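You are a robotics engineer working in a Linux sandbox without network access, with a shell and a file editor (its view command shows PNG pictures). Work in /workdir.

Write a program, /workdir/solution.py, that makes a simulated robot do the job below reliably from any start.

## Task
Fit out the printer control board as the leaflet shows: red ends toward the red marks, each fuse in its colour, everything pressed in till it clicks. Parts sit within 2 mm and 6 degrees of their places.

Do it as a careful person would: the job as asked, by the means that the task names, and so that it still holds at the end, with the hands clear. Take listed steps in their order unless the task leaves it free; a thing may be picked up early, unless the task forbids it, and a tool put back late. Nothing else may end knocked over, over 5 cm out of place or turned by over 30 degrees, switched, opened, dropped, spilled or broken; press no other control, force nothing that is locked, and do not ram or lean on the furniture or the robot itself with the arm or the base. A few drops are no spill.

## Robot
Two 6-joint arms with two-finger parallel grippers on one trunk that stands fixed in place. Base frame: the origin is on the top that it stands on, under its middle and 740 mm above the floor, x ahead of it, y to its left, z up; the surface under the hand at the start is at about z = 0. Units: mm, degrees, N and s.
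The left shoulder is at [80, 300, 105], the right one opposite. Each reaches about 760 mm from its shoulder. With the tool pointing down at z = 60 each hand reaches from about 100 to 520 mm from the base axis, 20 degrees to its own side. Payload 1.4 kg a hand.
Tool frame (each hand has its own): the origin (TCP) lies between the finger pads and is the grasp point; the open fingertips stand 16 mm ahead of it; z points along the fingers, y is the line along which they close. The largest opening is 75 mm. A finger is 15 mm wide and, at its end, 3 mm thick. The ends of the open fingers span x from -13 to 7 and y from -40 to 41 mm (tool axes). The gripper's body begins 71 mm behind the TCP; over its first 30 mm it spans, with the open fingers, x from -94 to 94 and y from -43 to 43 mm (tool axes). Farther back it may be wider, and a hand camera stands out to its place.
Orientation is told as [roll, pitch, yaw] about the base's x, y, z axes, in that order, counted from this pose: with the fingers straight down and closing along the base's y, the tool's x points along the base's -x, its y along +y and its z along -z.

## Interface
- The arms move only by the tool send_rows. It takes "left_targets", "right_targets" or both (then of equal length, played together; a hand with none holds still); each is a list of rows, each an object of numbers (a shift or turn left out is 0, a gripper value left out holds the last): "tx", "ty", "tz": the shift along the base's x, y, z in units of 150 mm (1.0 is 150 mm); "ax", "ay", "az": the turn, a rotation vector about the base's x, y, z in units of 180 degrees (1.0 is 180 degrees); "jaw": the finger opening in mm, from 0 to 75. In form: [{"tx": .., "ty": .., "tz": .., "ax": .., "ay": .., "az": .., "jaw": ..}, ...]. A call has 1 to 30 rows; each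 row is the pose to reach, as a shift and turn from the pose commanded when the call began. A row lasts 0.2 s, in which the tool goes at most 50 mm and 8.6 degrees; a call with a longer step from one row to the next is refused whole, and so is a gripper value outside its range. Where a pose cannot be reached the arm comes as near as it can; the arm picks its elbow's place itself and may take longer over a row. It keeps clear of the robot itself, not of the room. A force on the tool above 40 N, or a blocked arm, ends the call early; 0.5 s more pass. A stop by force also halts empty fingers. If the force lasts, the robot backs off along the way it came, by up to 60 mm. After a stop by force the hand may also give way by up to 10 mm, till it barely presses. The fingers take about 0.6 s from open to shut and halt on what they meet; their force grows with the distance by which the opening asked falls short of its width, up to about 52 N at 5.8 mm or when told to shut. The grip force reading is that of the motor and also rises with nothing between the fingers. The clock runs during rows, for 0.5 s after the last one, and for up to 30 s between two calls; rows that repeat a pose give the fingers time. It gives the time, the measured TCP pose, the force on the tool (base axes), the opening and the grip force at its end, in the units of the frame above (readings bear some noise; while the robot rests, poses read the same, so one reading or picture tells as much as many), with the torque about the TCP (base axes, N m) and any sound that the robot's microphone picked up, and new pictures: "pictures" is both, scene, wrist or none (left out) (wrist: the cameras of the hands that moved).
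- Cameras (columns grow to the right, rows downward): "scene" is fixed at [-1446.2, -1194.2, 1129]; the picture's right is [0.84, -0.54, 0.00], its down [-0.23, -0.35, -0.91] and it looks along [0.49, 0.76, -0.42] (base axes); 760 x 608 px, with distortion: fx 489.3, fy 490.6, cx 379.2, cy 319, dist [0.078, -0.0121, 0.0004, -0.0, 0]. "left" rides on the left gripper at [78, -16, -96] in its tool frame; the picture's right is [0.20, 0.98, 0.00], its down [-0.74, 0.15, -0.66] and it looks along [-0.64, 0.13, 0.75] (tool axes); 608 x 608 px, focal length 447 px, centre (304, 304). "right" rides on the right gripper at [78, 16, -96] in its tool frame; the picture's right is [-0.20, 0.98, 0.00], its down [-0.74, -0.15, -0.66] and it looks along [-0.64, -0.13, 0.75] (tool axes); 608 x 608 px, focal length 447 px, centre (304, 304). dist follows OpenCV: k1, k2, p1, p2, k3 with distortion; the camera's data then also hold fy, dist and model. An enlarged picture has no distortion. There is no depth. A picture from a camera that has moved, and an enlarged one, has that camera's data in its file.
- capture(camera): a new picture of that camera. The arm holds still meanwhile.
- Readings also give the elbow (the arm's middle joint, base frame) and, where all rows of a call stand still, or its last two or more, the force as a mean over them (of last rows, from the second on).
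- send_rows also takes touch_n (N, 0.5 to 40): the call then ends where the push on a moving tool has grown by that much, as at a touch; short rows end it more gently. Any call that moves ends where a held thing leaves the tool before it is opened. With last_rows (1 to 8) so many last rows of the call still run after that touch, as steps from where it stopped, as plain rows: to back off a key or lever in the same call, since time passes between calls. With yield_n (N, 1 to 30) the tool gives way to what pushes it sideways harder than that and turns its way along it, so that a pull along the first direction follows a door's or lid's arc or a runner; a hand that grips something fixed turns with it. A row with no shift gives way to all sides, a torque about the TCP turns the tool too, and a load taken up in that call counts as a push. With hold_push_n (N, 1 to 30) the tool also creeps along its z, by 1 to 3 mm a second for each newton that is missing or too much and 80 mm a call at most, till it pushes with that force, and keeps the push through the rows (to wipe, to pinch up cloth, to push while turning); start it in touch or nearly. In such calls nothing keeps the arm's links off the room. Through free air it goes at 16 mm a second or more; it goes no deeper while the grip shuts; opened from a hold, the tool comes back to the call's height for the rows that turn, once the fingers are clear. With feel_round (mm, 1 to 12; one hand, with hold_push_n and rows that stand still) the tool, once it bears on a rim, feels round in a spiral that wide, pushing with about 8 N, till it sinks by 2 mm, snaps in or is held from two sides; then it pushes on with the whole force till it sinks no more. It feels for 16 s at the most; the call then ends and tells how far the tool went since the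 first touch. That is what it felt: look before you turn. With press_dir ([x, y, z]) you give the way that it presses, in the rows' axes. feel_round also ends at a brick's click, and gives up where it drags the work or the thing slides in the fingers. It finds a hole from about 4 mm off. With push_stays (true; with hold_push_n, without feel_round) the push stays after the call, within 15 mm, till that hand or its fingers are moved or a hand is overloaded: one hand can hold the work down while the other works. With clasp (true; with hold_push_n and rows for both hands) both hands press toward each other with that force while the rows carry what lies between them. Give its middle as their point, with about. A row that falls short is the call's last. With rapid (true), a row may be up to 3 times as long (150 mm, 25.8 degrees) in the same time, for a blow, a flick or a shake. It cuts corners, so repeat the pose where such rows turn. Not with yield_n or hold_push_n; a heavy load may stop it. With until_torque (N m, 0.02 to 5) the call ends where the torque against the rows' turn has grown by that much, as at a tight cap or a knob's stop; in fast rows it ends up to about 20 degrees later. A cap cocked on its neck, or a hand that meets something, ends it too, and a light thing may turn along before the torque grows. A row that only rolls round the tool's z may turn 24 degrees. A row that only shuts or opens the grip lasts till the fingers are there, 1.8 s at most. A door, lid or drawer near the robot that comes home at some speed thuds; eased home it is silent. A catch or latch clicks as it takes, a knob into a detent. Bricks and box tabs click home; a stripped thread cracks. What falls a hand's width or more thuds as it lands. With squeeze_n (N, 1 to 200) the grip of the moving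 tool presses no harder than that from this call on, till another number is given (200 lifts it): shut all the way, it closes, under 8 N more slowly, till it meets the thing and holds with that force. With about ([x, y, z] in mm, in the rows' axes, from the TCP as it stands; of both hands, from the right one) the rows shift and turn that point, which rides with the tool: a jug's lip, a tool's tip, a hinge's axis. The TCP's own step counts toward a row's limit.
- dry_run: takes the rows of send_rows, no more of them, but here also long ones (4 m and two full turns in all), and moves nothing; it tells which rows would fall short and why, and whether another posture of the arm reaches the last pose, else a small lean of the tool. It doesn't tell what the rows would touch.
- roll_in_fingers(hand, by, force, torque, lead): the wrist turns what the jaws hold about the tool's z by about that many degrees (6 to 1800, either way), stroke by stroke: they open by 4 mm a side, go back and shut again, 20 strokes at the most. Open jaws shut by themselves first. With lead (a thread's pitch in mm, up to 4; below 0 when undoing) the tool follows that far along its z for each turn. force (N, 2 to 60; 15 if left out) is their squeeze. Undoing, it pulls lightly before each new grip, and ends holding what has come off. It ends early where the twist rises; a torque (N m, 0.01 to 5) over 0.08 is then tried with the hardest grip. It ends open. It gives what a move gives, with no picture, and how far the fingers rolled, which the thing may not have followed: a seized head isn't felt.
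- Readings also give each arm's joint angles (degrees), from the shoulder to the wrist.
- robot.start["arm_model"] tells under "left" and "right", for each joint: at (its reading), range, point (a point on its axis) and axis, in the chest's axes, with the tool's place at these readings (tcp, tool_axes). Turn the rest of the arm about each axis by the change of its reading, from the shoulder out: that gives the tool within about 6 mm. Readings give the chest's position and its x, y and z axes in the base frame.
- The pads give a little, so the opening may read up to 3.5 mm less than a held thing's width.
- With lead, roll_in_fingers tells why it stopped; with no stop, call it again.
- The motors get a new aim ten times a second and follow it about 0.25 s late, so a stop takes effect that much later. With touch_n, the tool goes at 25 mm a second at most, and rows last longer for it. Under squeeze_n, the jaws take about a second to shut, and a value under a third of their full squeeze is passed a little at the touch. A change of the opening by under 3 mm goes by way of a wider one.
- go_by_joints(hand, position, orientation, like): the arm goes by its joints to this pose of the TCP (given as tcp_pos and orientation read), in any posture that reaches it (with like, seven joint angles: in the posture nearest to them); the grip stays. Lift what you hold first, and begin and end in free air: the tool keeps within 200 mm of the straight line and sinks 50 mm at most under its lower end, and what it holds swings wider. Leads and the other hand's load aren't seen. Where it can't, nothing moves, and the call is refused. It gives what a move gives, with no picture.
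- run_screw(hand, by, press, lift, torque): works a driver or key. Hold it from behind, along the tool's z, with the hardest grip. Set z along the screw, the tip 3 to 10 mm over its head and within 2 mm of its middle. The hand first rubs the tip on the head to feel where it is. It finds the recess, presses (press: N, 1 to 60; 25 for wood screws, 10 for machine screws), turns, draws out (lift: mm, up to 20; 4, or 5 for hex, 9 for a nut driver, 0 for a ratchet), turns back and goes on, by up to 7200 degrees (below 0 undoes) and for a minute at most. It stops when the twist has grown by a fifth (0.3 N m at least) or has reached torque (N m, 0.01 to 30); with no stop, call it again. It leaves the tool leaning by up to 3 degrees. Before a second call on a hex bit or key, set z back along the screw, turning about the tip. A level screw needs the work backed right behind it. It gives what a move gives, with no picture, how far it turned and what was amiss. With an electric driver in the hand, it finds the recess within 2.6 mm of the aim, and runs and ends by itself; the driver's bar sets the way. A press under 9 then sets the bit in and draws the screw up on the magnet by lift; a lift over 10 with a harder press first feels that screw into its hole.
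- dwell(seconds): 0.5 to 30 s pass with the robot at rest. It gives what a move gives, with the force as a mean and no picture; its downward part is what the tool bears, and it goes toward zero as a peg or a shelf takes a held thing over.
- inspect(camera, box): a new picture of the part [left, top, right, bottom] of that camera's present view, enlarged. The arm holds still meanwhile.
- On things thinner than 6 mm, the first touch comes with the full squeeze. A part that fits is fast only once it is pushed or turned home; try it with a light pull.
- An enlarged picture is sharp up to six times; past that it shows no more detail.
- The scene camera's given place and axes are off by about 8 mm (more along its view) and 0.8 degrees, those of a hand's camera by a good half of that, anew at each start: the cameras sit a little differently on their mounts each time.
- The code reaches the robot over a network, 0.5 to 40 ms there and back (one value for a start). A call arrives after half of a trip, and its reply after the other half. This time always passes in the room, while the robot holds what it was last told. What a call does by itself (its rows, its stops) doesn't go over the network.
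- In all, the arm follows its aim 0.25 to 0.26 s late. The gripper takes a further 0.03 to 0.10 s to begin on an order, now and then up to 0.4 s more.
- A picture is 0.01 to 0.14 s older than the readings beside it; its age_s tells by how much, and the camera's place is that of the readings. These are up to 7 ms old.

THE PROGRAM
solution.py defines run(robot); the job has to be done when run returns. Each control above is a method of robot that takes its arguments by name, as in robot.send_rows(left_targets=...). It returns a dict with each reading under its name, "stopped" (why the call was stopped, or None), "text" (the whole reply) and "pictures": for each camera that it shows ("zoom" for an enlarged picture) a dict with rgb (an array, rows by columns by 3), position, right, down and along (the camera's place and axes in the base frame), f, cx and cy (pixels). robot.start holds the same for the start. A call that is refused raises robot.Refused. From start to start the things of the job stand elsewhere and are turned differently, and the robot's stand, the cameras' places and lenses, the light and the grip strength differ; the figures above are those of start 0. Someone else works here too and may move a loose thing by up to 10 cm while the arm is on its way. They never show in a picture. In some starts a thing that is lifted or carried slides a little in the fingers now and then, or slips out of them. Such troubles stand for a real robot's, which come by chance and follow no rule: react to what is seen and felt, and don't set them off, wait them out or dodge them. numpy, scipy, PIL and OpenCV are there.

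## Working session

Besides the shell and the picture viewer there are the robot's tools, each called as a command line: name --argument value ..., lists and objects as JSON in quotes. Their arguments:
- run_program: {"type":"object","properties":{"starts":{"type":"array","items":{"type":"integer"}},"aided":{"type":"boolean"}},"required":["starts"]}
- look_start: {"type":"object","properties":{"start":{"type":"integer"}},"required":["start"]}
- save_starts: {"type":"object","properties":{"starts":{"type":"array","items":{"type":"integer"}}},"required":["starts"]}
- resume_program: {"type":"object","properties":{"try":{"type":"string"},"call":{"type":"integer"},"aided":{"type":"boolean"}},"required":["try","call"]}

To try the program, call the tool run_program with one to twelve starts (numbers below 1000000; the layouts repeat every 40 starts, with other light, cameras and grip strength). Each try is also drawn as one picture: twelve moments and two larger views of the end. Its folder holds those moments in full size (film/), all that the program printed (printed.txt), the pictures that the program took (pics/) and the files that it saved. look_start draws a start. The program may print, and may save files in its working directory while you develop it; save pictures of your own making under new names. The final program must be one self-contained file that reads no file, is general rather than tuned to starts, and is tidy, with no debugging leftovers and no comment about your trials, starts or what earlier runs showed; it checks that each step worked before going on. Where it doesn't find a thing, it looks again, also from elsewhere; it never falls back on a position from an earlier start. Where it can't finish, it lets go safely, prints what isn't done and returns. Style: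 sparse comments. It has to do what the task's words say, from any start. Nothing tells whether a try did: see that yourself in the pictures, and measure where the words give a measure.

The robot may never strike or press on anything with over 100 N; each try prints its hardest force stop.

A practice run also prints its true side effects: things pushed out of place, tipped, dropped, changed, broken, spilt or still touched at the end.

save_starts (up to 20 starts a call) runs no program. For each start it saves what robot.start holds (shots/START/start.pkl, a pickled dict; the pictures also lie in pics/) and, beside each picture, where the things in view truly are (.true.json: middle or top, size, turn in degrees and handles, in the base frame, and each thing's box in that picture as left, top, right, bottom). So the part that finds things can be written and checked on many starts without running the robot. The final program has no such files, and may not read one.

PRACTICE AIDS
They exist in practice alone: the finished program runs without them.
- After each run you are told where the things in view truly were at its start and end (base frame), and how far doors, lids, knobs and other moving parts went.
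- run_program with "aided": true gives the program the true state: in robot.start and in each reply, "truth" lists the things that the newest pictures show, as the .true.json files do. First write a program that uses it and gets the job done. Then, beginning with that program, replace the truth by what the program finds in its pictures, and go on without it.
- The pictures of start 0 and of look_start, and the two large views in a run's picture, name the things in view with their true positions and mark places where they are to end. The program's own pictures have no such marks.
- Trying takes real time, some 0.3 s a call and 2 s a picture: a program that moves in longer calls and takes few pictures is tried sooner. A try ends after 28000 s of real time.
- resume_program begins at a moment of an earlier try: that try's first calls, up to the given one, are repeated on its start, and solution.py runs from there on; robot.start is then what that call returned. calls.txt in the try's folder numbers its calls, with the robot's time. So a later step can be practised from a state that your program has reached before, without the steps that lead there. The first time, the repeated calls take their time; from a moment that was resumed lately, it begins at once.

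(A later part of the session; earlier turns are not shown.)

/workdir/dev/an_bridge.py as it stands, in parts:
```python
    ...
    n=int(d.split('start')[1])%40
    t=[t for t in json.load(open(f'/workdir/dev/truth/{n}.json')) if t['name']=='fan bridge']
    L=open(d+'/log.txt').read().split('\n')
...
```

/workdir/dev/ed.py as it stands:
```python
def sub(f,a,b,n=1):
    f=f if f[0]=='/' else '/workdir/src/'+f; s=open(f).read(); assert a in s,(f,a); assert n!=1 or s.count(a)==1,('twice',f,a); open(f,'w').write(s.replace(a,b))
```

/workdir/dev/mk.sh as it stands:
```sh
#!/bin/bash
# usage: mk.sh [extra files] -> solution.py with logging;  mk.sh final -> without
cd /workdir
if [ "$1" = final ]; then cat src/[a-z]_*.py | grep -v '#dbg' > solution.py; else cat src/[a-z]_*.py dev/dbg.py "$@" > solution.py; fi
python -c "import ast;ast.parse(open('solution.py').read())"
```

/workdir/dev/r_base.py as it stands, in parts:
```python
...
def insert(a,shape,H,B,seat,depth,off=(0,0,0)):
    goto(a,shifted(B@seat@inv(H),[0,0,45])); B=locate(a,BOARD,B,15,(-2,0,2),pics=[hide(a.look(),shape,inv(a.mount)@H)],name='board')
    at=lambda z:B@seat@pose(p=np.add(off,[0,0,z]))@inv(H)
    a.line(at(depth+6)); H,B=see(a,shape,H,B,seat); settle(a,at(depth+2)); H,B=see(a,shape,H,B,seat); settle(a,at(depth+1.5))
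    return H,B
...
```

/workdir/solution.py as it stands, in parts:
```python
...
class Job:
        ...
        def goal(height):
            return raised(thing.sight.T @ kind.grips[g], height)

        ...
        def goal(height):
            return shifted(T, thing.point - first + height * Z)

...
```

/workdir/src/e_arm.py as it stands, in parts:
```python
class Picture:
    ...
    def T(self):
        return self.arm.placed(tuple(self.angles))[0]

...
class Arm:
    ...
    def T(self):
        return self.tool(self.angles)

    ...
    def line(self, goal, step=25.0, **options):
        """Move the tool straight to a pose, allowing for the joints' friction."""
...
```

```bash
cd /workdir && cat src/e_arm.py; cat dev/sm.sh
```

```text
class Picture:
    """A hand camera's picture. Its pose follows the arm's calibration."""

    def __init__(self, data, arm):
        self.rgb, self.size = np.ascontiguousarray(data["rgb"]), len(data["rgb"])
        self.f, self.c = float(data["f"]), np.array([data["cx"], data["cy"]], float) - 0.5
        self.arm, self.angles, self.opening = arm, arm.angles, arm.opening

    @property
    def T(self):
        return self.arm.placed(tuple(self.angles))[0]

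    @property
    def back(self):
        return self.arm.placed(tuple(self.angles))[1]

    @cached_property
    def smooth(self):
        return cv2.GaussianBlur(self.rgb * self.arm.balance, (0, 0), 0.7)

    @cached_property
    def maps(self):
        return colour_maps(self.smooth)

    @cached_property
    def hidden(self):
        """The pixels that the hand itself covers."""
        mask = np.zeros((self.size, self.size), np.uint8)
        for outline in finger_outlines(self, inv(self.arm.mount), self.opening):
            cv2.fillConvexPoly(mask, outline.clip(-1e5, 1e5).round().astype(np.int32), 1)
        mask[max(0, int(self.c[1] + 0.32 * self.f)):] = 1
        return grow(mask, 1 + self.f / 400)

    def trim(self):
        """Free what can be computed again."""
        for name in ("smooth", "maps", "hidden"):
            self.__dict__.pop(name, None)

    def project(self, points):
        return self.f * points[..., :2] / np.maximum(points[..., 2:], 1.0) + self.c

    def pixel(self, points):
        return self.project(apply(self.back, points))

    def ray(self, uv):
        uv = np.asarray(uv, float)
        return unit(np.concatenate([(uv - self.c) / self.f, np.ones(uv.shape[:-1] + (1,))], -1))

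    def point(self, uv, z):
        """Where the rays through pixels come down to a height."""
        d = self.ray(uv) @ self.T[:3, :3].T
        return self.T[:3, 3] + d * (z - self.T[2, 3]) / np.minimum(d[..., 2:], -0.05)

    def sees(self, uv, border=3):
        ok = ((uv > border) & (uv < self.size - 1 - border)).all(-1)
        at = uv[ok].round().astype(int)
        ok[ok] = self.hidden[at[:, 1], at[:, 0]] == 0
        return ok

    def drawing(self, shape, T):
        return shape.draw(self.back @ T, self.project, self.size)

    def hide(self, shape, T):
        self.hidden |= grow(self.drawing(shape, T) > 0, 1 + self.f / 400)

    def screen(self, shape, T, solids):
        """Hide those parts of a posed shape that solids stand in front of."""
        points = apply(T, shape.edges(self.back @ T, self)[0])
        rays = points[:, None] + unit(self.T[:3, 3] - points)[:, None] * np.arange(2, 90, 2)[:, None]
        mask = np.zeros_like(self.hidden)
        for behind in distances(rays, solids).reshape(len(solids), *rays.shape[:2]).min(2) < 0:
            if behind.any():
                cv2.fillConvexPoly(mask, cv2.convexHull(self.pixel(points[behind]).round().astype(np.int32)), 1)
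        self.hidden |= grow(mask, 1 + self.f / 400)


def grow(mask, radius):
    return cv2.dilate(mask.astype(np.uint8), np.ones((2 * int(radius) + 1,) * 2))


class Arm:
    """One arm with its camera. Poses are true ones: the readings with the joints' offsets added."""

    def __init__(self, robot, name):
        self.robot, self.name, self.side = robot, name, 1 if name == "left" else -1
        self.base = np.array([60.0, 300.0 * self.side, 0.0])
        self.lag, self.balance = np.zeros(6), np.ones(3, np.float32)
        self.held, self.clicked, self.barred = None, False, []
        self.middles = [0.0]  # where the camera has seen held parts centred, across the fingers
        self.read(robot.start)
        camera = robot.start["pictures"][name]
        self.seat = inv(self.reading) @ pose(frame(camera["right"], camera["down"], camera["along"]), camera["position"])
        self.adjust(np.zeros(9))

    def adjust(self, errors):
        """Take on six joint offsets and the camera's turn on its seat."""
        self.errors, self.offsets, self.mount = errors, errors[:6], self.seat @ pose(rot(errors[6:]))

        @lru_cache(64)
        def placed(angles):
            T = links(self.side, angles + self.offsets)[0] @ self.mount
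            return T, inv(T)

        self.placed = placed

    def read(self, reply):
        R = Rotation.from_euler("xyz", reply[self.name + "_orientation"], degrees=True).as_matrix() @ DOWN
        self.reading = pose(R, reply[self.name + "_tcp_pos"])
        self.angles = joints(self.side, self.reading)[0]
        self.force = np.array(reply[self.name + "_ft_force"], float)  #dbg
        self.opening = float(reply[self.name + "_grip_width"])
        self.stopped = reply.get("stopped")  #dbg
        for sound in re.findall("snap|click|pop", " ".join(re.findall("heard:.*", reply.get("text", "")))):
            self.clicked = sound != "pop"

    @property
    def T(self):
        return self.tool(self.angles)

    def tool(self, q):
        return links(self.side, q + self.offsets)[0]

    def solve(self, T):
        """Joint readings for tool poses, and their margins."""
        q = joints(self.side, T)[0] - self.offsets
        return q, self.margin(q)

    def margin(self, q):
        """How many degrees joint readings stay inside their ranges and away from postures that were refused."""
        return np.min([np.minimum(q - LOW, HIGH - q).min(-1), q[..., 2] - 27, outreach(q) / 2 - 18]
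                      + [np.abs(q - other).max(-1) - 10 for other in self.barred], 0)

    def play(self, path, jaw=None, **options):
        """Send readings to reach, one a row. Tells whether they all ran."""
        origin = self.reading
        for first in range(0, len(path), 30):
            rows = []
            for T in path[first:first + 30]:
                values = np.r_[(T[:3, 3] - origin[:3, 3]) / 150, rotvec(T[:3, :3] @ origin[:3, :3].T) / 180]
                rows.append(dict(zip(("tx", "ty", "tz", "ax", "ay", "az"), values.tolist())))
                if jaw is not None:
                    rows[-1]["jaw"] = float(np.clip(jaw, 0, 75))
            try:
                reply = self.robot.send_rows(**{self.name + "_targets": rows}, **options)
            except self.robot.Refused:
                log("SETBACK REFUSED", rows[:2])  #dbg
                return False
            self.read(reply)
            if refused := re.search(r"row (\d+): the arm would meet the robot", reply["text"]):
                self.barred.append(joints(self.side, path[first + int(refused[1]) - 1])[0])
            if reply["stopped"] or "out of reach" in reply["text"]:
                self.lag = np.zeros(6)
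                return False
            origin = T
        self.lag = np.clip(self.lag + joints(self.side, origin)[0] - self.angles, -PLAY, PLAY)
        return True

    def line(self, goal, step=25.0, **options):
        """Move the tool straight to a pose, allowing for the joints' friction."""
        q = self.solve(goal)[0]
        q = q + ramp(np.abs(q - self.angles), 0.03, 0.15) * (np.sign(q - self.angles) * PLAY - self.lag)
        goal = links(self.side, q.clip(LOW + 0.3, HIGH - 0.3))[0]
        far, turn = gap(self.reading, goal)
        n = int(max(far / step, turn / 6)) + 1
        return self.play([blend(self.reading, goal, (k + 1) / n) for k in range(n)], **options)

    def lower(self, goal, enough):
        """Go down to a pose. Tells whether a touch left it no higher than some mm above it."""
        for _ in range(2):  # friction may pass for a touch
            if self.line(goal, step=5, touch_n=10) or self.T[2, 3] - goal[2, 3] < enough:
                return True
        return False

    def settle(self, goal, tolerance, way=Z):
        """Close in on a pose till the fingertips are within a tolerance of it, or thrice that along a way."""
        for _ in range(4):
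            miss = apply(self.T, 16 * Z) - apply(goal, 16 * Z)
            if np.linalg.norm(miss - 0.67 * way * (miss @ way)) < tolerance and gap(self.T, goal)[1] < 0.4 + tolerance:
                break
            if not self.line(goal):
                return False
        return True

    def swing(self, stops, **options):
        """Move through rows of joint readings."""
        path, q, s = [], self.angles, np.linspace(0, 1, 41)
        for goal in stops:
            fine = links(self.side, q + s[:, None] * (goal - q))[0]
            rows = np.cumsum([0] + [max(far / 40, turn / 7.5, 1e-6) for far, turn in map(gap, fine, fine[1:])])
            marks = np.interp(np.linspace(0, rows[-1], int(rows[-1]) + 2)[1:], rows, s)
            path += list(links(self.side, q + marks[:, None] * (goal - q))[0])
            q = goal
        return self.play(path, **options)

    def press(self, force, **options):
        return self.play([self.reading] * 5, hold_push_n=force, press_dir=[0, 0, -1], **options)

    def jaws(self, opening):
        return self.play([self.reading], jaw=opening)

    def look(self):
        return Picture(self.robot.capture(camera=self.name)["pictures"][self.name], self)

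    def zoom(self, point, radius):
        """An enlarged picture of what lies within a radius of a point."""
        p = apply(inv(self.T @ self.mount), point)
        half = int(np.clip(447 * radius / max(p[2], 1), 51, 304))
        u, v = np.clip(304 + 447 * p[:2] / max(p[2], 1), half, 608 - half).astype(int).tolist()
        reply = self.robot.inspect(camera=self.name, box=[u - half, v - half, u + half, v + half])
        return Picture(reply["pictures"]["zoom"], self)
#!/bin/bash
# summary of the odd events in a run
for r in "$@"; do for d in /workdir/runs/$r; do echo "== $(basename $d) $(tail -1 $d/log.txt | cut -d' ' -f1-3)"; sed 's/ t[0-9]* c[0-9]*//; s/stepper driver/drv/; s/terminal block/term/; s/wireless module/mod/; s/stopped in row [0-9]* (\(.\)[a-z]* hand): /\1:/; s/the force on the tool//; s/(the readings.*//; s/changed by as.*//; s/(None None)//' $d/log.txt | grep -E 'SETBACK|DRAG|dragged| ! |way ' | grep -v 'heard: snap' | cut -c1-${W:-120} | head -${N:-22}; done; done
```

```bash
cd /workdir && cat dev/lg.sh; dev/lg.sh 042_start142 348 362 | cut -c1-220; grep -h "didn't get round" -B3 runs/04[012]*/log.txt | cut -c1-200 | head -70
```

```text
#!/bin/bash
# lg.sh run from to [exclude]
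awk -v a=$2 -v b=$3 '$1>=a && $1<=b' /workdir/runs/$1/log.txt | sed 's/stopped in row.*//; s/ t[0-9]* c[0-9]*//; s/stepper driver/drv/; s/terminal block/term/; s/wireless module/mod/' | grep -Ev "${4:-zzz}" | cut -c1-${5:-130}
349 follow term [-0.9 -4.4 2. -0.3 -0.7 -0.3] 0.90 0.71 0.90
351 follow term [ 0.3 -1.5 0.7 -0.1 0.1 -0.2] 0.89 0.69 0.89
355 SETBACK the fingers didn't get round the part (
359 board [-0.3 0.2 -0.6 -0.6 -0.2 -0.3] 0.83
215 t357 c68 follow stepper driver [0.4 1.1 0.9 0.2 0.4 0.4] 0.90 0.52 0.90
217 t361 c68 follow stepper driver [1.2 2.6 0.8 0. 0.2 0.2] 0.96 0.53 0.96
219 t362 c68 ! (row 1: joint 4 at its end (1 is at the shoulder); short by 6.0 mm and 2.0 degrees) 
221 t365 c68 SETBACK the fingers didn't get round the part (None stopped in row 3 (right hand): the force on the tool changed by as much as was asked; the commanded pose now lies on the row's line, as
--
347 t493 c81 PICK terminal block [ 349.8 -161.1 17.6] left 9 13.10 0.61 [ 0.2 -0.4 -0.9]
349 t496 c81 follow terminal block [-0.9 -4.4 2. -0.3 -0.7 -0.3] 0.90 0.71 0.90
351 t499 c81 follow terminal block [ 0.3 -1.5 0.7 -0.1 0.1 -0.2] 0.89 0.69 0.89
355 t503 c81 SETBACK the fingers didn't get round the part (stopped in row 2 (left hand): the force on the tool changed by as much as was asked; the commanded pose now lies on the row's line, as far a
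```

```bash
cd /workdir && cat dev/rt.py; OMP_NUM_THREADS=1 python dev/rt.py 042_start142 351 352 353 354 355 356 | cut -c1-700
```

```text
from replay import *
R=Replay(glob.glob('/workdir/runs/'+sys.argv[1])[0]).R
for i in map(int,sys.argv[2:]):
    n,k,r=R[i]; h='left' if 'left_targets' in k else 'right'
    print(i,n,{a:(len(b),{x:round(y,3) for x,y in b[-1].items()}) if isinstance(b,list) and isinstance(b[0],dict) else b for a,b in k.items()},r.get(h+'_tcp_pos'),r.get(h+'_orientation'),r.get(h+'_joint angles'),r.get(h+'_ft_force'),'|',' / '.join(l for l in r['text'].split('\n') if not re.match(r'(left|right)_|clock|chest|\w+ joints allow',l))[:600])
351 inspect {'camera': 'left', 'box': [261, 110, 395, 244]} None None None None | 4.54 times; it has an f, cx and cy of its own
352 send_rows {'left_targets': (1, {'tx': -0.009, 'ty': 0.014, 'tz': -0.02, 'ax': 0.001, 'ay': 0.0, 'az': 0.001})} [341.8, -158.7, 47.5] [-1.5, -24.9, -66.9] [57.5, 51.6, 0.0, 48.7, 55.3, 84.5, -8.6] [6.0, -8.3, 1.7] | 
353 send_rows {'left_targets': (1, {'tx': -0.001, 'ty': -0.005, 'tz': 0.029, 'ax': -0.001, 'ay': -0.0, 'az': 0.0})} [342.4, -160.0, 51.6] [-1.5, -25.4, -67.0] [57.5, 51.5, 0.0, 48.0, 55.6, 84.5, -8.6] [1.2, -0.2, -2.2] | 
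354 send_rows {'left_targets': (3, {'tx': 0.002, 'ty': -0.002, 'tz': -0.087, 'ax': -0.0, 'ay': -0.001, 'az': 0.001}), 'touch_n': 10} [342.3, -159.5, 49.9] [-1.5, -25.5, -66.9] [57.4, 51.2, 0.0, 49.2, 54.7, 84.5, -8.6] [0.4, 0.2, -1.3] | stopped in row 2 (left hand): the force on the tool changed by as much as was asked; the commanded pose now lies on the row's line, as far along as the tool got
355 send_rows {'left_targets': (3, {'tx': -0.003, 'ty': -0.002, 'tz': -0.09, 'ax': 0.002, 'ay': 0.001, 'az': 0.001}), 'touch_n': 10} [342.3, -159.4, 47.4] [-1.5, -25.5, -66.9] [57.4, 51.0, 0.0, 49.9, 54.1, 84.5, -8.6] [-1.3, 1.6, -1.1] | stopped in row 2 (left hand): the force on the tool changed by as much as was asked; the commanded pose now lies on the row's line, as far along as the tool got
356 send_rows {'left_targets': (1, {'tx': -0.002, 'ty': 0.004, 'tz': 0.085, 'ax': 0.001, 'ay': 0.001, 'az': -0.0})} [342.5, -159.7, 62.0] [-1.4, -25.4, -67.0] [57.4, 51.7, 0.0, 45.4, 58.0, 84.5, -8.6] [-5.2, 8.3, -1.6] | 
```

```bash
cd /workdir && cat > /tmp/e1.py <<'EOF'
import sys; sys.path.insert(0,'/workdir/dev')
from ed import sub
sub('e_arm.py','''        for _ in range(2):  # friction may pass for a touch
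            if self.line(goal, step=5, touch_n=10) or self.T[2, 3] - goal[2, 3] < enough:
                return True
        return False
''','''        for attempt in range(4):  # friction may pass for a touch
            height = self.T[2, 3]
            if self.line(goal, step=5, touch_n=10) or self.T[2, 3] - goal[2, 3] < enough:
                return True
            if attempt and height - self.T[2, 3] < 1.5:
                break
        return False
''')
EOF
python /tmp/e1.py && dev/mk.sh && cp -r src dev/bak/src043 && wc solution.py
```

```text
  2161  14019 108081 solution.py
```

run_program --starts '[160,162,168,169,174,183,186,191,194,196,198,199]'

```text
start 160: the program ran to its end; ended at 620 s after 474 calls; force stops 0; side effects: none; picture: runs/043_start160/film.png
truly, at the start (base frame, mm): control board middle [347.0, 66.0, 25.0], turned -2.0 degrees; stepper driver middle [407.0, 178.0, 11.0], turned -31.0 degrees; stepper driver middle [461.0, 245.0, 17.0], turned 98.0 degrees; stepper driver middle [401.0, 357.0, 17.0], turned 124.0 degrees; terminal block middle [272.0, -81.0, 12.0], turned 158.0 degrees; fan bridge middle [418.0, -288.0, 25.0], turned -127.0 degrees; driver tray middle [368.0, 338.0, 7.0], turned -91.0 degrees; fuse tray middle [346.0, -257.0, 7.0], turned -85.0 degrees; control board leaflet middle [616.0, 105.0, 133.0], turned -95.0 degrees; label feeder middle [319.0, -660.0, 38.0], turned -90.0 degrees; shipping label middle [286.0, -660.0, 75.0], turned -90.0 degrees; cable clip packet middle [148.0, -625.0, 13.0], turned -86.0 degrees
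truly, at the end (base frame, mm): control board middle [347.0, 66.0, 25.0], turned -2.0 degrees; stepper driver middle [348.0, 88.0, 53.0], turned -2.0 degrees; stepper driver middle [381.0, 87.0, 53.0], turned -2.0 degrees; stepper driver middle [414.0, 86.0, 53.0], turned -2.0 degrees; terminal block middle [377.0, 35.0, 52.0], turned -2.0 degrees; wireless module middle [420.0, 38.0, 48.0], turned -2.0 degrees; fan bridge middle [348.0, 88.0, 62.0], turned 178.0 degrees; driver tray middle [368.0, 338.0, 7.0], turned -91.0 degrees; fuse tray middle [346.0, -257.0, 7.0], turned -85.0 degrees; shipping label middle [286.0, -660.0, 75.0], turned -90.0 degrees; cable clip packet middle [148.0, -625.0, 13.0], turned -86.0 degrees; label feeder middle [319.0, -660.0, 38.0], turned -90.0 degrees; printed pulley middle [48.0, -630.0, 13.0], turned -90.0 degrees; printed house middle [148.0, -720.0, 20.0], turned -96.0 degrees; printed cube middle [48.0, -720.0, 18.0], turned -82.0 degrees; green wiping cloth middle [106.0, 782.0, 23.0], its own corners [[67.0, 887.0, 2.0], [71.0, 799.0, 1.0], [171.0, 703.0, 1.0], [78.0, 828.0, 24.0]], 18% lying open
truly, parts that move: white carton left wall turns from 90 (shut) to 0 (open) degrees: 2 at the start, 2 to 2 on the way, 2 at the end; white carton left top flap turns from 90 (shut) to 0 (open) degrees: 0 at the start, 0 to 0 on the way, 0 at the end; white carton left bottom flap turns from 90 (shut) to 0 (open) degrees: 0 at the start, 0 to 0 on the way, 0 at the end
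All parts are fitted.

start 162: the program ran to its end; ended at 1027 s after 741 calls; force stops 0; side effects: none; picture: runs/043_start162/film.png
truly, at the start (base frame, mm): control board middle [344.0, 47.0, 25.0], turned 5.0 degrees; stepper driver middle [508.0, 344.0, 11.0], turned 94.0 degrees; stepper driver middle [505.0, 261.0, 11.0], turned -174.0 degrees; wireless module middle [126.0, -158.0, 7.0], turned 21.0 degrees; fan bridge middle [265.0, -442.0, 25.0], turned 65.0 degrees; fuse tray middle [295.0, -268.0, 7.0], turned -88.0 degrees; driver tray middle [253.0, 344.0, 7.0], turned -99.0 degrees; control board leaflet middle [572.0, -15.0, 133.0], turned -91.0 degrees; label feeder middle [269.0, -710.0, 38.0], turned -90.0 degrees; shipping label middle [236.0, -710.0, 75.0], turned -90.0 degrees
truly, at the end (base frame, mm): control board middle [344.0, 46.0, 25.0], turned 5.0 degrees; stepper driver middle [375.0, 71.0, 53.0], turned 5.0 degrees; stepper driver middle [408.0, 74.0, 53.0], turned 5.0 degrees; stepper driver middle [342.0, 68.0, 53.0], turned 5.0 degrees; terminal block middle [377.0, 19.0, 52.0], turned 6.0 degrees; wireless module middle [420.0, 27.0, 49.0], turned 5.0 degrees; fan bridge middle [342.0, 68.0, 62.0], turned -175.0 degrees; driver tray middle [253.0, 344.0, 7.0], turned -99.0 degrees; fuse tray middle [295.0, -268.0, 7.0], turned -88.0 degrees; shipping label middle [236.0, -710.0, 75.0], turned -90.0 degrees; label feeder middle [269.0, -710.0, 38.0], turned -90.0 degrees; cable clip packet middle [98.0, -675.0, 13.0], turned -86.0 degrees; cloth tray middle [338.0, 725.0, 13.0], turned -90.0 degrees; printed pulley middle [-2.0, -680.0, 13.0], turned -90.0 degrees; green wiping cloth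 middle [56.0, 732.0, 23.0], its own corners [[17.0, 837.0, 2.0], [21.0, 749.0, 1.0], [121.0, 653.0, 1.0], [28.0, 778.0, 24.0]], 18% lying open; printed house middle [98.0, -770.0, 20.0], turned -96.0 degrees
All parts are fitted.

start 168: the program ran to its end; ended at 812 s after 598 calls; force stops 0; side effects: none; picture: runs/043_start168/film.png
truly, at the start (base frame, mm): control board middle [311.0, -57.0, 25.0], turned -89.0 degrees; stepper driver middle [248.0, 90.0, 11.0], turned 179.0 degrees; stepper driver middle [434.0, 351.0, 17.0], turned -164.0 degrees; terminal block middle [208.0, -88.0, 12.0], turned 113.0 degrees; wireless module middle [533.0, -339.0, 7.0], turned 62.0 degrees; fan bridge middle [344.0, -373.0, 28.0], turned -106.0 degrees; driver tray middle [341.0, 262.0, 7.0], turned -92.0 degrees; fuse tray middle [296.0, -359.0, 7.0], turned -106.0 degrees; control board leaflet middle [623.0, -76.0, 133.0], turned -91.0 degrees; cloth tray middle [388.0, 675.0, 13.0], turned -90.0 degrees
truly, at the end (base frame, mm): control board middle [313.0, -57.0, 25.0], turned -90.0 degrees; stepper driver middle [335.0, -24.0, 53.0], turned -90.0 degrees; stepper driver middle [335.0, 9.0, 53.0], turned -90.0 degrees; stepper driver middle [334.0, -123.0, 53.0], turned -90.0 degrees; stepper driver middle [335.0, -57.0, 53.0], turned -90.0 degrees; stepper driver middle [335.0, -90.0, 53.0], turned -90.0 degrees; red fuse middle [287.0, 21.0, 51.0], turned -89.0 degrees; blue fuse middle [287.0, -11.0, 52.0], turned -90.0 degrees; terminal block middle [283.0, -49.0, 52.0], turned 90.0 degrees; terminal block middle [283.0, -88.0, 52.0], turned 89.0 degrees; wireless module middle [286.0, -131.0, 48.0], turned -90.0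 degrees; fan bridge middle [335.0, -57.0, 62.0], turned 90.0 degrees; fuse tray middle [296.0, -359.0, 7.0], turned -106.0 degrees; driver tray middle [341.0, 262.0, 7.0], turned -92.0 degrees; green wiping cloth middle [106.0, 682.0, 23.0], its own corners [[67.0, 787.0, 2.0], [71.0, 699.0, 1.0], [171.0, 603.0, 1.0], [78.0, 728.0, 24.0]], 18% lying open; cloth tray middle [388.0, 675.0, 13.0], turned -90.0 degrees
All parts are fitted.

start 169: the program ran to its end; ended at 771 s after 558 calls; force stops 0; side effects: none; picture: runs/043_start169/film.png
truly, at the start (base frame, mm): control board middle [303.0, -39.0, 25.0], turned 70.0 degrees; stepper driver middle [445.0, 75.0, 11.0], turned -176.0 degrees; stepper driver middle [245.0, 295.0, 8.0], turned -179.0 degrees; stepper driver middle [372.0, 170.0, 17.0], turned 29.0 degrees; stepper driver middle [459.0, 208.0, 18.0], turned 87.0 degrees; stepper driver middle [471.0, 8.0, 11.0], turned 87.0 degrees; red fuse middle [471.0, -105.0, 2.0], turned -50.0 degrees; blue fuse middle [420.0, 5.0, 2.0], turned -86.0 degrees; terminal block middle [228.0, -187.0, 12.0], turned -151.0 degrees; terminal block middle [163.0, -243.0, 12.0], turned 60.0 degrees; wireless module middle [89.0, -453.0, 7.0], turned 121.0 degrees; fan bridge middle [434.0, -430.0, 25.0], turned 121.0 degrees; driver tray middle [362.0, 270.0, 7.0], turned -90.0 degrees; fuse tray middle [366.0, -350.0, 7.0], turned -88.0 degrees; control board leaflet middle [621.0, -22.0, 133.0], turned -90.0 degrees; cloth tray middle [388.0, 675.0, 13.0], turned -90.0 degrees
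truly, at the end (base frame, mm): control board middle [303.0, -38.0, 25.0], turned 70.0 degrees; stepper driver middle [260.0, -93.0, 53.0], turned 71.0 degrees; stepper driver middle [304.0, 31.0, 53.0], turned 70.0 degrees; stepper driver middle [293.0, 0.0, 53.0], turned 70.0 degrees; stepper driver middle [271.0, -62.0, 53.0], turned 70.0 degrees; red fuse middle [302.0, -121.0, 51.0], turned -110.0 degrees; blue fuse middle [313.0, -91.0, 51.0], turned 70.0 degrees; terminal block middle [328.0, -56.0, 52.0], turned -110.0 degrees; terminal block middle [342.0, -19.0, 52.0], turned -109.0 degrees; wireless module middle [352.0, 22.0, 48.0], turned 70.0 degrees; fan bridge middle [282.0, -31.0, 62.0], turned -110.0 degrees; fuse tray middle [366.0, -350.0, 7.0], turned -88.0 degrees; driver tray middle [362.0, 270.0, 7.0], turned -90.0 degrees; cable clip packet middle [148.0, -725.0, 13.0], turned -86.0 degrees; cloth tray middle [388.0, 675.0, 13.0], turned -90.0 degrees; shipping label middle [286.0, -760.0, 75.0], turned -90.0 degrees
All parts are fitted.

start 174: the program ran to its end; ended at 819 s after 591 calls; force stops 0; side effects: none; picture: runs/043_start174/film.png
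truly, at the start (base frame, mm): control board middle [282.0, 35.0, 25.0], turned 4.0 degrees; stepper driver middle [566.0, 245.0, 11.0], turned 111.0 degrees; stepper driver middle [398.0, 149.0, 11.0], turned -107.0 degrees; stepper driver middle [418.0, 197.0, 7.0], turned 103.0 degrees; terminal block middle [368.0, -60.0, 12.0], turned 172.0 degrees; wireless module middle [281.0, -415.0, 13.0], turned -1.0 degrees; fan bridge middle [446.0, -301.0, 25.0], turned -20.0 degrees; fuse tray middle [298.0, -285.0, 7.0], turned -90.0 degrees; driver tray middle [292.0, 302.0, 7.0], turned -89.0 degrees; control board leaflet middle [572.0, -9.0, 133.0], turned -88.0 degrees; label feeder middle [269.0, -710.0, 38.0], turned -90.0 degrees; shipping label middle [236.0, -710.0, 75.0], turned -90.0 degrees
truly, at the end (base frame, mm): control board middle [282.0, 35.0, 25.0], turned 4.0 degrees; stepper driver middle [281.0, 57.0, 53.0], turned 4.0 degrees; stepper driver middle [215.0, 53.0, 53.0], turned 3.0 degrees; stepper driver middle [314.0, 59.0, 53.0], turned 4.0 degrees; stepper driver middle [248.0, 55.0, 53.0], turned 4.0 degrees; stepper driver middle [347.0, 61.0, 53.0], turned 4.0 degrees; red fuse middle [206.0, 3.0, 51.0], turned -176.0 degrees; blue fuse middle [238.0, 5.0, 51.0], turned -176.0 degrees; terminal block middle [276.0, 4.0, 52.0], turned -176.0 degrees; terminal block middle [315.0, 7.0, 52.0], turned -176.0 degrees; wireless module middle [358.0, 14.0, 48.0], turned 4.0 degrees; fan bridge middle [281.0, 57.0, 62.0], turned 4.0 degrees; driver tray middle [292.0, 302.0, 7.0], turned -89.0 degrees; fuse tray middle [298.0, -284.0, 7.0], turned -90.0 degrees; shipping label middle [236.0, -710.0, 75.0], turned -90.0 degrees; cable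 clip packet middle [98.0, -675.0, 13.0], turned -86.0 degrees
truly, parts that move: white carton left wall turns from 90 (shut) to 0 (open) degrees: 2 at the start, 2 to 2 on the way, 2 at the end; white carton left top flap turns from 90 (shut) to 0 (open) degrees: 0 at the start, 0 to 0 on the way, 0 at the end
All parts are fitted.

start 183: the program ran to its end; ended at 750 s after 543 calls; force stops 0; side effects: none; picture: runs/043_start183/film.png
truly, at the start (base frame, mm): control board middle [318.0, 60.0, 25.0], turned -90.0 degrees; stepper driver middle [406.0, 136.0, 11.0], turned 163.0 degrees; stepper driver middle [498.0, 356.0, 11.0], turned 114.0 degrees; wireless module middle [507.0, -223.0, 7.0], turned -173.0 degrees; fan bridge middle [271.0, -263.0, 25.0], turned -7.0 degrees; fuse tray middle [331.0, -241.0, 7.0], turned -86.0 degrees; driver tray middle [319.0, 393.0, 7.0], turned -78.0 degrees; control board leaflet middle [630.0, 122.0, 133.0], turned -91.0 degrees; label feeder middle [319.0, -660.0, 38.0], turned -90.0 degrees; shipping label middle [286.0, -660.0, 75.0], turned -90.0 degrees; cable clip packet middle [148.0, -625.0, 13.0], turned -86.0 degrees
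truly, at the end (base frame, mm): control board middle [318.0, 60.0, 25.0], turned -90.0 degrees; stepper driver middle [340.0, -6.0, 53.0], turned -90.0 degrees; stepper driver middle [340.0, 60.0, 53.0], turned -90.0 degrees; stepper driver middle [340.0, 93.0, 53.0], turned -90.0 degrees; stepper driver middle [340.0, 27.0, 53.0], turned -90.0 degrees; terminal block middle [288.0, 68.0, 52.0], turned 89.0 degrees; terminal block middle [288.0, 29.0, 52.0], turned -91.0 degrees; wireless module middle [292.0, -14.0, 48.0], turned -90.0 degrees; fan bridge middle [340.0, 60.0, 62.0], turned 90.0 degrees; driver tray middle [319.0, 393.0, 7.0], turned -78.0 degrees; fuse tray middle [331.0, -241.0, 7.0], turned -86.0 degrees; shipping label middle [286.0, -660.0, 75.0], turned -90.0 degrees; cable clip packet middle [148.0, -625.0, 13.0], turned -86.0 degrees; label feeder middle [319.0, -660.0, 38.0], turned -90.0 degrees; printed pulley middle [48.0, -630.0, 13.0], turned -90.0 degrees; printed house middle [148.0, -720.0, 20.0], turned -96.0 degrees
All parts are fitted.

start 186: the program ran to its end; ended at 727 s after 536 calls; force stops 0; side effects: none; picture: runs/043_start186/film.png
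truly, at the start (base frame, mm): control board middle [435.0, 51.0, 25.0], turned -93.0 degrees; stepper driver middle [542.0, 527.0, 11.0], turned -101.0 degrees; stepper driver middle [201.0, 231.0, 11.0], turned 112.0 degrees; stepper driver middle [335.0, 108.0, 11.0], turned 176.0 degrees; stepper driver middle [436.0, 388.0, 17.0], turned 84.0 degrees; red fuse middle [338.0, -78.0, 2.0], turned 154.0 degrees; blue fuse middle [427.0, -186.0, 8.0], turned 145.0 degrees; terminal block middle [421.0, -219.0, 18.0], turned -82.0 degrees; terminal block middle [271.0, -54.0, 7.0], turned 160.0 degrees; wireless module middle [364.0, -282.0, 13.0], turned 90.0 degrees; fan bridge middle [229.0, 19.0, 22.0], turned -169.0 degrees; driver tray middle [373.0, 343.0, 7.0], turned -82.0 degrees; fuse tray middle [348.0, -235.0, 7.0], turned -90.0 degrees; control board leaflet middle [635.0, 29.0, 133.0], turned -90.0 degrees; label feeder middle [319.0, -660.0, 38.0], turned -90.0 degrees
truly, at the end (base frame, mm): control board middle [435.0, 51.0, 25.0], turned -93.0 degrees; stepper driver middle [453.0, -16.0, 53.0], turned -93.0 degrees; stepper driver middle [455.0, 17.0, 53.0], turned -93.0 degrees; stepper driver middle [459.0, 83.0, 53.0], turned -93.0 degrees; stepper driver middle [457.0, 50.0, 53.0], turned -94.0 degrees; red fuse middle [413.0, 131.0, 51.0], turned 87.0 degrees; blue fuse middle [411.0, 99.0, 51.0], turned -93.0 degrees; terminal block middle [403.0, 22.0, 52.0], turned 87.0 degrees; terminal block middle [406.0, 61.0, 52.0], turned 87.0 degrees; wireless module middle [405.0, -21.0, 49.0], turned -93.0 degrees; fan bridge middle [457.0, 50.0, 62.0], turned 87.0 degrees; driver tray middle [373.0, 343.0, 7.0], turned -82.0 degrees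; shipping label middle [286.0, -660.0, 75.0], turned -90.0 degrees; cable clip packet middle [148.0, -625.0, 13.0], turned -86.0 degrees; fuse tray middle [348.0, -235.0, 7.0], turned -90.0 degrees; label feeder middle [319.0, -660.0, 38.0], turned -90.0 degrees
All parts are fitted.

start 191: the program ran to its end; ended at 765 s after 567 calls; force stops 0; side effects: none; picture: runs/043_start191/film.png
truly, at the start (base frame, mm): control board middle [233.0, 57.0, 25.0], turned -142.0 degrees; stepper driver middle [417.0, 241.0, 17.0], turned -48.0 degrees; stepper driver middle [416.0, 421.0, 17.0], turned -73.0 degrees; stepper driver middle [354.0, 302.0, 17.0], turned -133.0 degrees; blue fuse middle [242.0, -199.0, 12.0], turned 177.0 degrees; terminal block middle [165.0, -83.0, 12.0], turned 30.0 degrees; terminal block middle [356.0, -138.0, 18.0], turned -91.0 degrees; wireless module middle [477.0, -124.0, 7.0], turned 33.0 degrees; fan bridge middle [471.0, -197.0, 25.0], turned 4.0 degrees; fuse tray middle [345.0, -227.0, 7.0], turned -89.0 degrees; driver tray middle [356.0, 370.0, 7.0], turned -93.0 degrees; control board leaflet middle [618.0, 72.0, 133.0], turned -93.0 degrees; label feeder middle [319.0, -660.0, 38.0], turned -90.0 degrees; shipping label middle [286.0, -660.0, 75.0], turned -90.0 degrees; cable clip packet middle [148.0, -625.0, 13.0], turned -86.0 degrees
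truly, at the end (base frame, mm): control board middle [234.0, 57.0, 25.0], turned -142.0 degrees; stepper driver middle [299.0, 80.0, 53.0], turned -142.0 degrees; stepper driver middle [221.0, 20.0, 53.0], turned -143.0 degrees; stepper driver middle [247.0, 40.0, 53.0], turned -142.0 degrees; stepper driver middle [273.0, 60.0, 53.0], turned -142.0 degrees; stepper driver middle [195.0, 0.0, 53.0], turned -143.0 degrees; blue fuse middle [253.0, 107.0, 51.0], turned 37.0 degrees; terminal block middle [191.0, 62.0, 52.0], turned -143.0 degrees; terminal block middle [222.0, 86.0, 52.0], turned -142.0 degrees; wireless module middle [159.0, 33.0, 48.0], turned -142.0 degrees; fan bridge middle [247.0, 40.0, 62.0], turned 38.0 degrees; driver tray middle [355.0, 370.0, 7.0], turned -93.0 degrees; shipping label middle [286.0, -660.0, 75.0], turned -90.0 degrees; cable clip packet middle [148.0, -625.0, 13.0], turned -86.0 degrees; label feeder middle [319.0, -660.0, 38.0], turned -90.0 degrees; fuse tray middle [345.0, -227.0, 7.0], turned -89.0 degrees
All parts are fitted.

start 194: the program ran to its end; ended at 903 s after 621 calls; force stops 0; side effects: none; picture: runs/043_start194/film.png
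truly, at the start (base frame, mm): control board middle [222.0, 145.0, 25.0], turned -7.0 degrees; stepper driver middle [576.0, 357.0, 11.0], turned -10.0 degrees; stepper driver middle [398.0, 222.0, 11.0], turned 2.0 degrees; stepper driver middle [386.0, 146.0, 11.0], turned 166.0 degrees; terminal block middle [376.0, 70.0, 12.0], turned -123.0 degrees; terminal block middle [152.0, -10.0, 12.0], turned -135.0 degrees; wireless module middle [79.0, -40.0, 7.0], turned -150.0 degrees; fan bridge middle [415.0, -202.0, 25.0], turned -152.0 degrees; fuse tray middle [298.0, -185.0, 7.0], turned -90.0 degrees; driver tray middle [268.0, 456.0, 7.0], turned -97.0 degrees; control board leaflet middle [568.0, 110.0, 133.0], turned -90.0 degrees; label feeder middle [269.0, -610.0, 38.0], turned -90.0 degrees; shipping label middle [236.0, -610.0, 75.0], turned -90.0 degrees; cable clip packet middle [98.0, -575.0, 13.0], turned -86.0 degrees
truly, at the end (base frame, mm): control board middle [221.0, 145.0, 25.0], turned -7.0 degrees; stepper driver middle [290.0, 159.0, 53.0], turned -7.0 degrees; blue fuse middle [172.0, 124.0, 51.0], turned 172.0 degrees; terminal block middle [248.0, 112.0, 52.0], turned 172.0 degrees; terminal block middle [210.0, 117.0, 52.0], turned -6.0 degrees; wireless module middle [292.0, 110.0, 48.0], turned -7.0 degrees; fan bridge middle [224.0, 167.0, 62.0], turned 173.0 degrees; driver tray middle [268.0, 456.0, 7.0], turned -97.0 degrees; shipping label middle [236.0, -610.0, 75.0], turned -90.0 degrees; label feeder middle [269.0, -610.0, 38.0], turned -90.0 degrees; cable clip packet middle [98.0, -575.0, 13.0], turned -86.0 degrees; fuse tray middle [298.0, -185.0, 7.0], turned -90.0 degrees; printed pulley middle [-2.0, -580.0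, 13.0], turned -90.0 degrees; printed house middle [98.0, -670.0, 20.0], turned -96.0 degrees; printed cube middle [-2.0, -670.0, 18.0], turned -82.0 degrees
truly, parts that move: white carton left top flap turns from 90 (shut) to 0 (open) degrees: 0 at the start, 0 to 0 on the way, 0 at the end; white carton left wall turns from 90 (shut) to 0 (open) degrees: 2 at the start, 2 to 2 on the way, 2 at the end
All parts are fitted.

start 196: the program ran to its end; ended at 1322 s after 924 calls; force stops 0; side effects: none; picture: runs/043_start196/film.png
truly, at the start (base frame, mm): control board middle [411.0, 65.0, 25.0], turned -115.0 degrees; stepper driver middle [380.0, 426.0, 17.0], turned -131.0 degrees; stepper driver middle [444.0, 401.0, 17.0], turned -16.0 degrees; stepper driver middle [443.0, 275.0, 18.0], turned 135.0 degrees; terminal block middle [212.0, 53.0, 12.0], turned -117.0 degrees; terminal block middle [482.0, -133.0, 12.0], turned 162.0 degrees; wireless module middle [392.0, -355.0, 14.0], turned 41.0 degrees; fan bridge middle [443.0, -234.0, 25.0], turned -154.0 degrees; driver tray middle [348.0, 355.0, 7.0], turned -90.0 degrees; fuse tray middle [326.0, -232.0, 7.0], turned -85.0 degrees; control board leaflet middle [618.0, 60.0, 133.0], turned -90.0 degrees; label feeder middle [319.0, -660.0, 38.0], turned -90.0 degrees; shipping label middle [286.0, -660.0, 75.0], turned -90.0 degrees; cable clip packet middle [148.0, -625.0, 13.0], turned -86.0 degrees
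truly, at the end (base frame, mm): control board middle [440.0, -206.0, 25.0], turned -69.0 degrees; stepper driver middle [484.0, -260.0, 53.0], turned -70.0 degrees; stepper driver middle [461.0, -198.0, 53.0], turned -69.0 degrees; stepper driver middle [437.0, -136.0, 53.0], turned -69.0 degrees; stepper driver middle [449.0, -167.0, 53.0], turned -69.0 degrees; stepper driver middle [472.0, -229.0, 53.0], turned -70.0 degrees; red fuse middle [388.0, -142.0, 51.0], turned -69.0 degrees; blue fuse middle [399.0, -172.0, 51.0], turned -69.0 degrees; terminal block middle [409.0, -209.0, 52.0], turned 110.0 degrees; terminal block middle [487.0, -133.0, 12.0], turned 168.0 degrees; wireless module middle [442.0, -284.0, 48.0], turned -70.0 degrees; fan bridge middle [461.0, -198.0, 62.0], turned 111.0 degrees; fuse tray middle [313.0, -447.0, 7.0], turned -105.0 degrees; shipping label middle [284.0, -666.0, 75.0], turned -96.0 degrees; cable clip packet middle [148.0, -625.0, 13.0], turned -86.0 degrees; label feeder middle [316.0, -669.0, 38.0], turned -96.0 degrees
truly, parts that move: white carton left top flap turns from 90 (shut) to 0 (open) degrees: 0 at the start, 0 to 0 on the way, 0 at the end; white carton left wall turns from 90 (shut) to 0 (open) degrees: 2 at the start, 2 to 2 on the way, 2 at the end; white carton left bottom flap turns from 90 (shut) to 0 (open) degrees: 0 at the start, 0 to 0 on the way, 0 at the end; white carton front bottom flap turns from 90 (shut) to 0 (open) degrees: 0 at the start, 0 to 0 on the way, 0 at the end; white carton front top flap turns from 90 (shut) to 0 (open) degrees: 0 at the start, 0 to 0 on the way, 0 at the end
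Not fitted: terminal block

start 198: the program ran to its end; ended at 788 s after 566 calls; force stops 0; side effects: none; picture: runs/043_start198/film.png
truly, at the start (base frame, mm): control board middle [185.0, 53.0, 25.0], turned 9.0 degrees; stepper driver middle [557.0, 340.0, 11.0], turned 112.0 degrees; stepper driver middle [372.0, 322.0, 17.0], turned -88.0 degrees; stepper driver middle [417.0, 194.0, 11.0], turned 151.0 degrees; blue fuse middle [501.0, -247.0, 2.0], turned 91.0 degrees; fan bridge middle [468.0, -304.0, 25.0], turned -176.0 degrees; driver tray middle [348.0, 355.0, 7.0], turned -90.0 degrees; fuse tray middle [348.0, -235.0, 7.0], turned -90.0 degrees; control board leaflet middle [626.0, 29.0, 133.0], turned -89.0 degrees; label feeder middle [319.0, -660.0, 38.0], turned -90.0 degrees; shipping label middle [286.0, -660.0, 75.0], turned -90.0 degrees; cable clip packet middle [148.0, -625.0, 13.0], turned -86.0 degrees
truly, at the end (base frame, mm): control board middle [185.0, 53.0, 25.0], turned 9.0 degrees; stepper driver middle [247.0, 85.0, 53.0], turned 9.0 degrees; stepper driver middle [214.0, 80.0, 53.0], turned 8.0 degrees; stepper driver middle [182.0, 75.0, 53.0], turned 8.0 degrees; terminal block middle [220.0, 28.0, 52.0], turned -172.0 degrees; wireless module middle [262.0, 39.0, 48.0], turned 9.0 degrees; fan bridge middle [182.0, 75.0, 62.0], turned -171.0 degrees; driver tray middle [348.0, 355.0, 7.0], turned -90.0 degrees; shipping label middle [286.0, -660.0, 75.0], turned -90.0 degrees; cable clip packet middle [148.0, -625.0, 13.0], turned -86.0 degrees; fuse tray middle [348.0, -235.0, 7.0], turned -90.0 degrees; label feeder middle [319.0, -660.0, 38.0], turned -90.0 degrees; printed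 pulley middle [48.0, -630.0, 13.0], turned -90.0 degrees; printed house middle [148.0, -720.0, 20.0], turned -96.0 degrees; printed cube middle [48.0, -720.0, 18.0], turned -82.0 degrees; green wiping cloth middle [106.0, 782.0, 23.0], its own corners [[67.0, 887.0, 2.0], [71.0, 799.0, 1.0], [171.0, 703.0, 1.0], [78.0, 828.0, 24.0]], 18% lying open
truly, parts that move: white carton left wall turns from 90 (shut) to 0 (open) degrees: 2 at the start, 2 to 2 on the way, 2 at the end
All parts are fitted.

start 199: the program ran to its end; ended at 984 s after 633 calls; force stops 0; side effects: none; picture: runs/043_start199/film.png
truly, at the start (base frame, mm): control board middle [318.0, 159.0, 25.0], turned -93.0 degrees; stepper driver middle [204.0, 188.0, 11.0], turned -175.0 degrees; stepper driver middle [271.0, 557.0, 17.0], turned 117.0 degrees; red fuse middle [432.0, -140.0, 8.0], turned -178.0 degrees; blue fuse middle [486.0, -45.0, 2.0], turned 44.0 degrees; terminal block middle [381.0, -345.0, 12.0], turned -116.0 degrees; terminal block middle [177.0, 65.0, 12.0], turned 38.0 degrees; wireless module middle [541.0, -73.0, 7.0], turned -35.0 degrees; fan bridge middle [342.0, -87.0, 25.0], turned 94.0 degrees; fuse tray middle [335.0, -148.0, 7.0], turned -87.0 degrees; driver tray middle [333.0, 493.0, 7.0], turned -96.0 degrees; control board leaflet middle [622.0, 201.0, 133.0], turned -90.0 degrees; label feeder middle [319.0, -560.0, 38.0], turned -90.0 degrees; shipping label middle [286.0, -560.0, 75.0], turned -90.0 degrees; cable clip packet middle [148.0, -525.0, 13.0], turned -86.0 degrees; printed pulley middle [48.0, -530.0, 13.0], turned -90.0 degrees
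truly, at the end (base frame, mm): control board middle [318.0, 160.0, 25.0], turned -93.0 degrees; stepper driver middle [341.0, 191.0, 53.0], turned -93.0 degrees; red fuse middle [296.0, 239.0, 51.0], turned -93.0 degrees; blue fuse middle [294.0, 207.0, 51.0], turned 86.0 degrees; terminal block middle [286.0, 130.0, 52.0], turned -93.0 degrees; terminal block middle [288.0, 169.0, 52.0], turned -93.0 degrees; wireless module middle [541.0, -73.0, 7.0], turned -35.0 degrees; fan bridge middle [340.0, 158.0, 62.0], turned 87.0 degrees; shipping label middle [286.0, -560.0, 75.0], turned -90.0 degrees; cable clip packet middle [148.0, -525.0, 13.0], turned -86.0 degrees; driver tray middle [333.0, 493.0, 7.0], turned -96.0 degrees; label feeder middle [319.0, -560.0, 38.0], turned -90.0 degrees; printed house middle [148.0, -620.0, 20.0], turned -96.0 degrees; fuse tray middle [335.0, -148.0, 7.0], turned -87.0 degrees; white carton left top flap middle [224.0, -765.0, 9.0], turned to 0.0 degrees (shut 90.0, open 0.0); white carton left wall middle [133.0, -765.0, 9.0], turned to 2.0 degrees (shut 90.0, open 0.0)
truly, parts that move: white carton left top flap turns from 90 (shut) to 0 (open) degrees: 0 at the start, 0 to 0 on the way, 0 at the end; white carton left wall turns from 90 (shut) to 0 (open) degrees: 2 at the start, 2 to 2 on the way, 2 at the end
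Not fitted: wireless module
```

```bash
cd /workdir && N=40 W=170 dev/sm.sh '043_start196' '043_start199'
```

```text
== 043_start196 923 t1319 c202
323 SETBACK the fingers missed the drv 
349 SETBACK the fingers didn't get round the part (None r: 
371 DRAG drv [270. 14.1 13.9] left [ 0. 0. -1.] 28.74 [24. 0. 0.]
382 dragged [24.3 0.2 0.5] 28.60 [-3. 2.6 -1.1]
472 SETBACK the fingers missed the blue fuse 
502 SETBACK the fingers missed the blue fuse 
520 DRAG blue fuse [278.5 1.3 2.7] left [ 0. 0. -1.] 0.00 [ 4.2 23.6 0. ]
531 dragged [ 5. 20.2 4. ] 0.00 [ 2.1 -5.6 4.2]
555 SETBACK the blue fuse is no longer as it was 
606 DRAG red fuse [ 223.1 -381.4 8.5] right [ 0. 0. -1.] 0.00 [12. 20.8 0. ]
608 SETBACK the red fuse is no longer as it was 
682 DRAG red fuse [ 155.8 -557.5 8.3] right [-0.2 -0.2 -1. ] 0.00 [22.6 8.2 0. ]
691 dragged [18.4 6.2 3.4] 0.20 [-2.1 2.3 4.1]
799 SETBACK no way to take the term 
807 SETBACK no way to take the term 
815 SETBACK no way to take the term 
823 SETBACK no way to take the term 
832 SETBACK no way to take the term 
840 SETBACK no way to take the term 
848 SETBACK no way to take the term 
856 SETBACK no way to take the term 
864 SETBACK no way to take the term 
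== 043_start199 632 t979 c153
469 SETBACK the hand met something on its way down 
487 SETBACK the mod is no longer as it was 
501 DRAG mod [532.5 -93.6 8.8] right [ 0.5 0.5 -0.7] 34.03 [-22.6 8.2 0. ]
505 SETBACK the mod is no longer as it was 
525 SETBACK the mod is no longer as it was 
543 SETBACK the hand met something on its way down 
557 DRAG mod [532.7 -93.4 8.8] right [ 0.5 0.5 -0.7] 34.05 [-22.6 8.2 0. ]
561 SETBACK the mod is no longer as it was 
581 SETBACK the mod is no longer as it was 
599 SETBACK the mod is no longer as it was 
```

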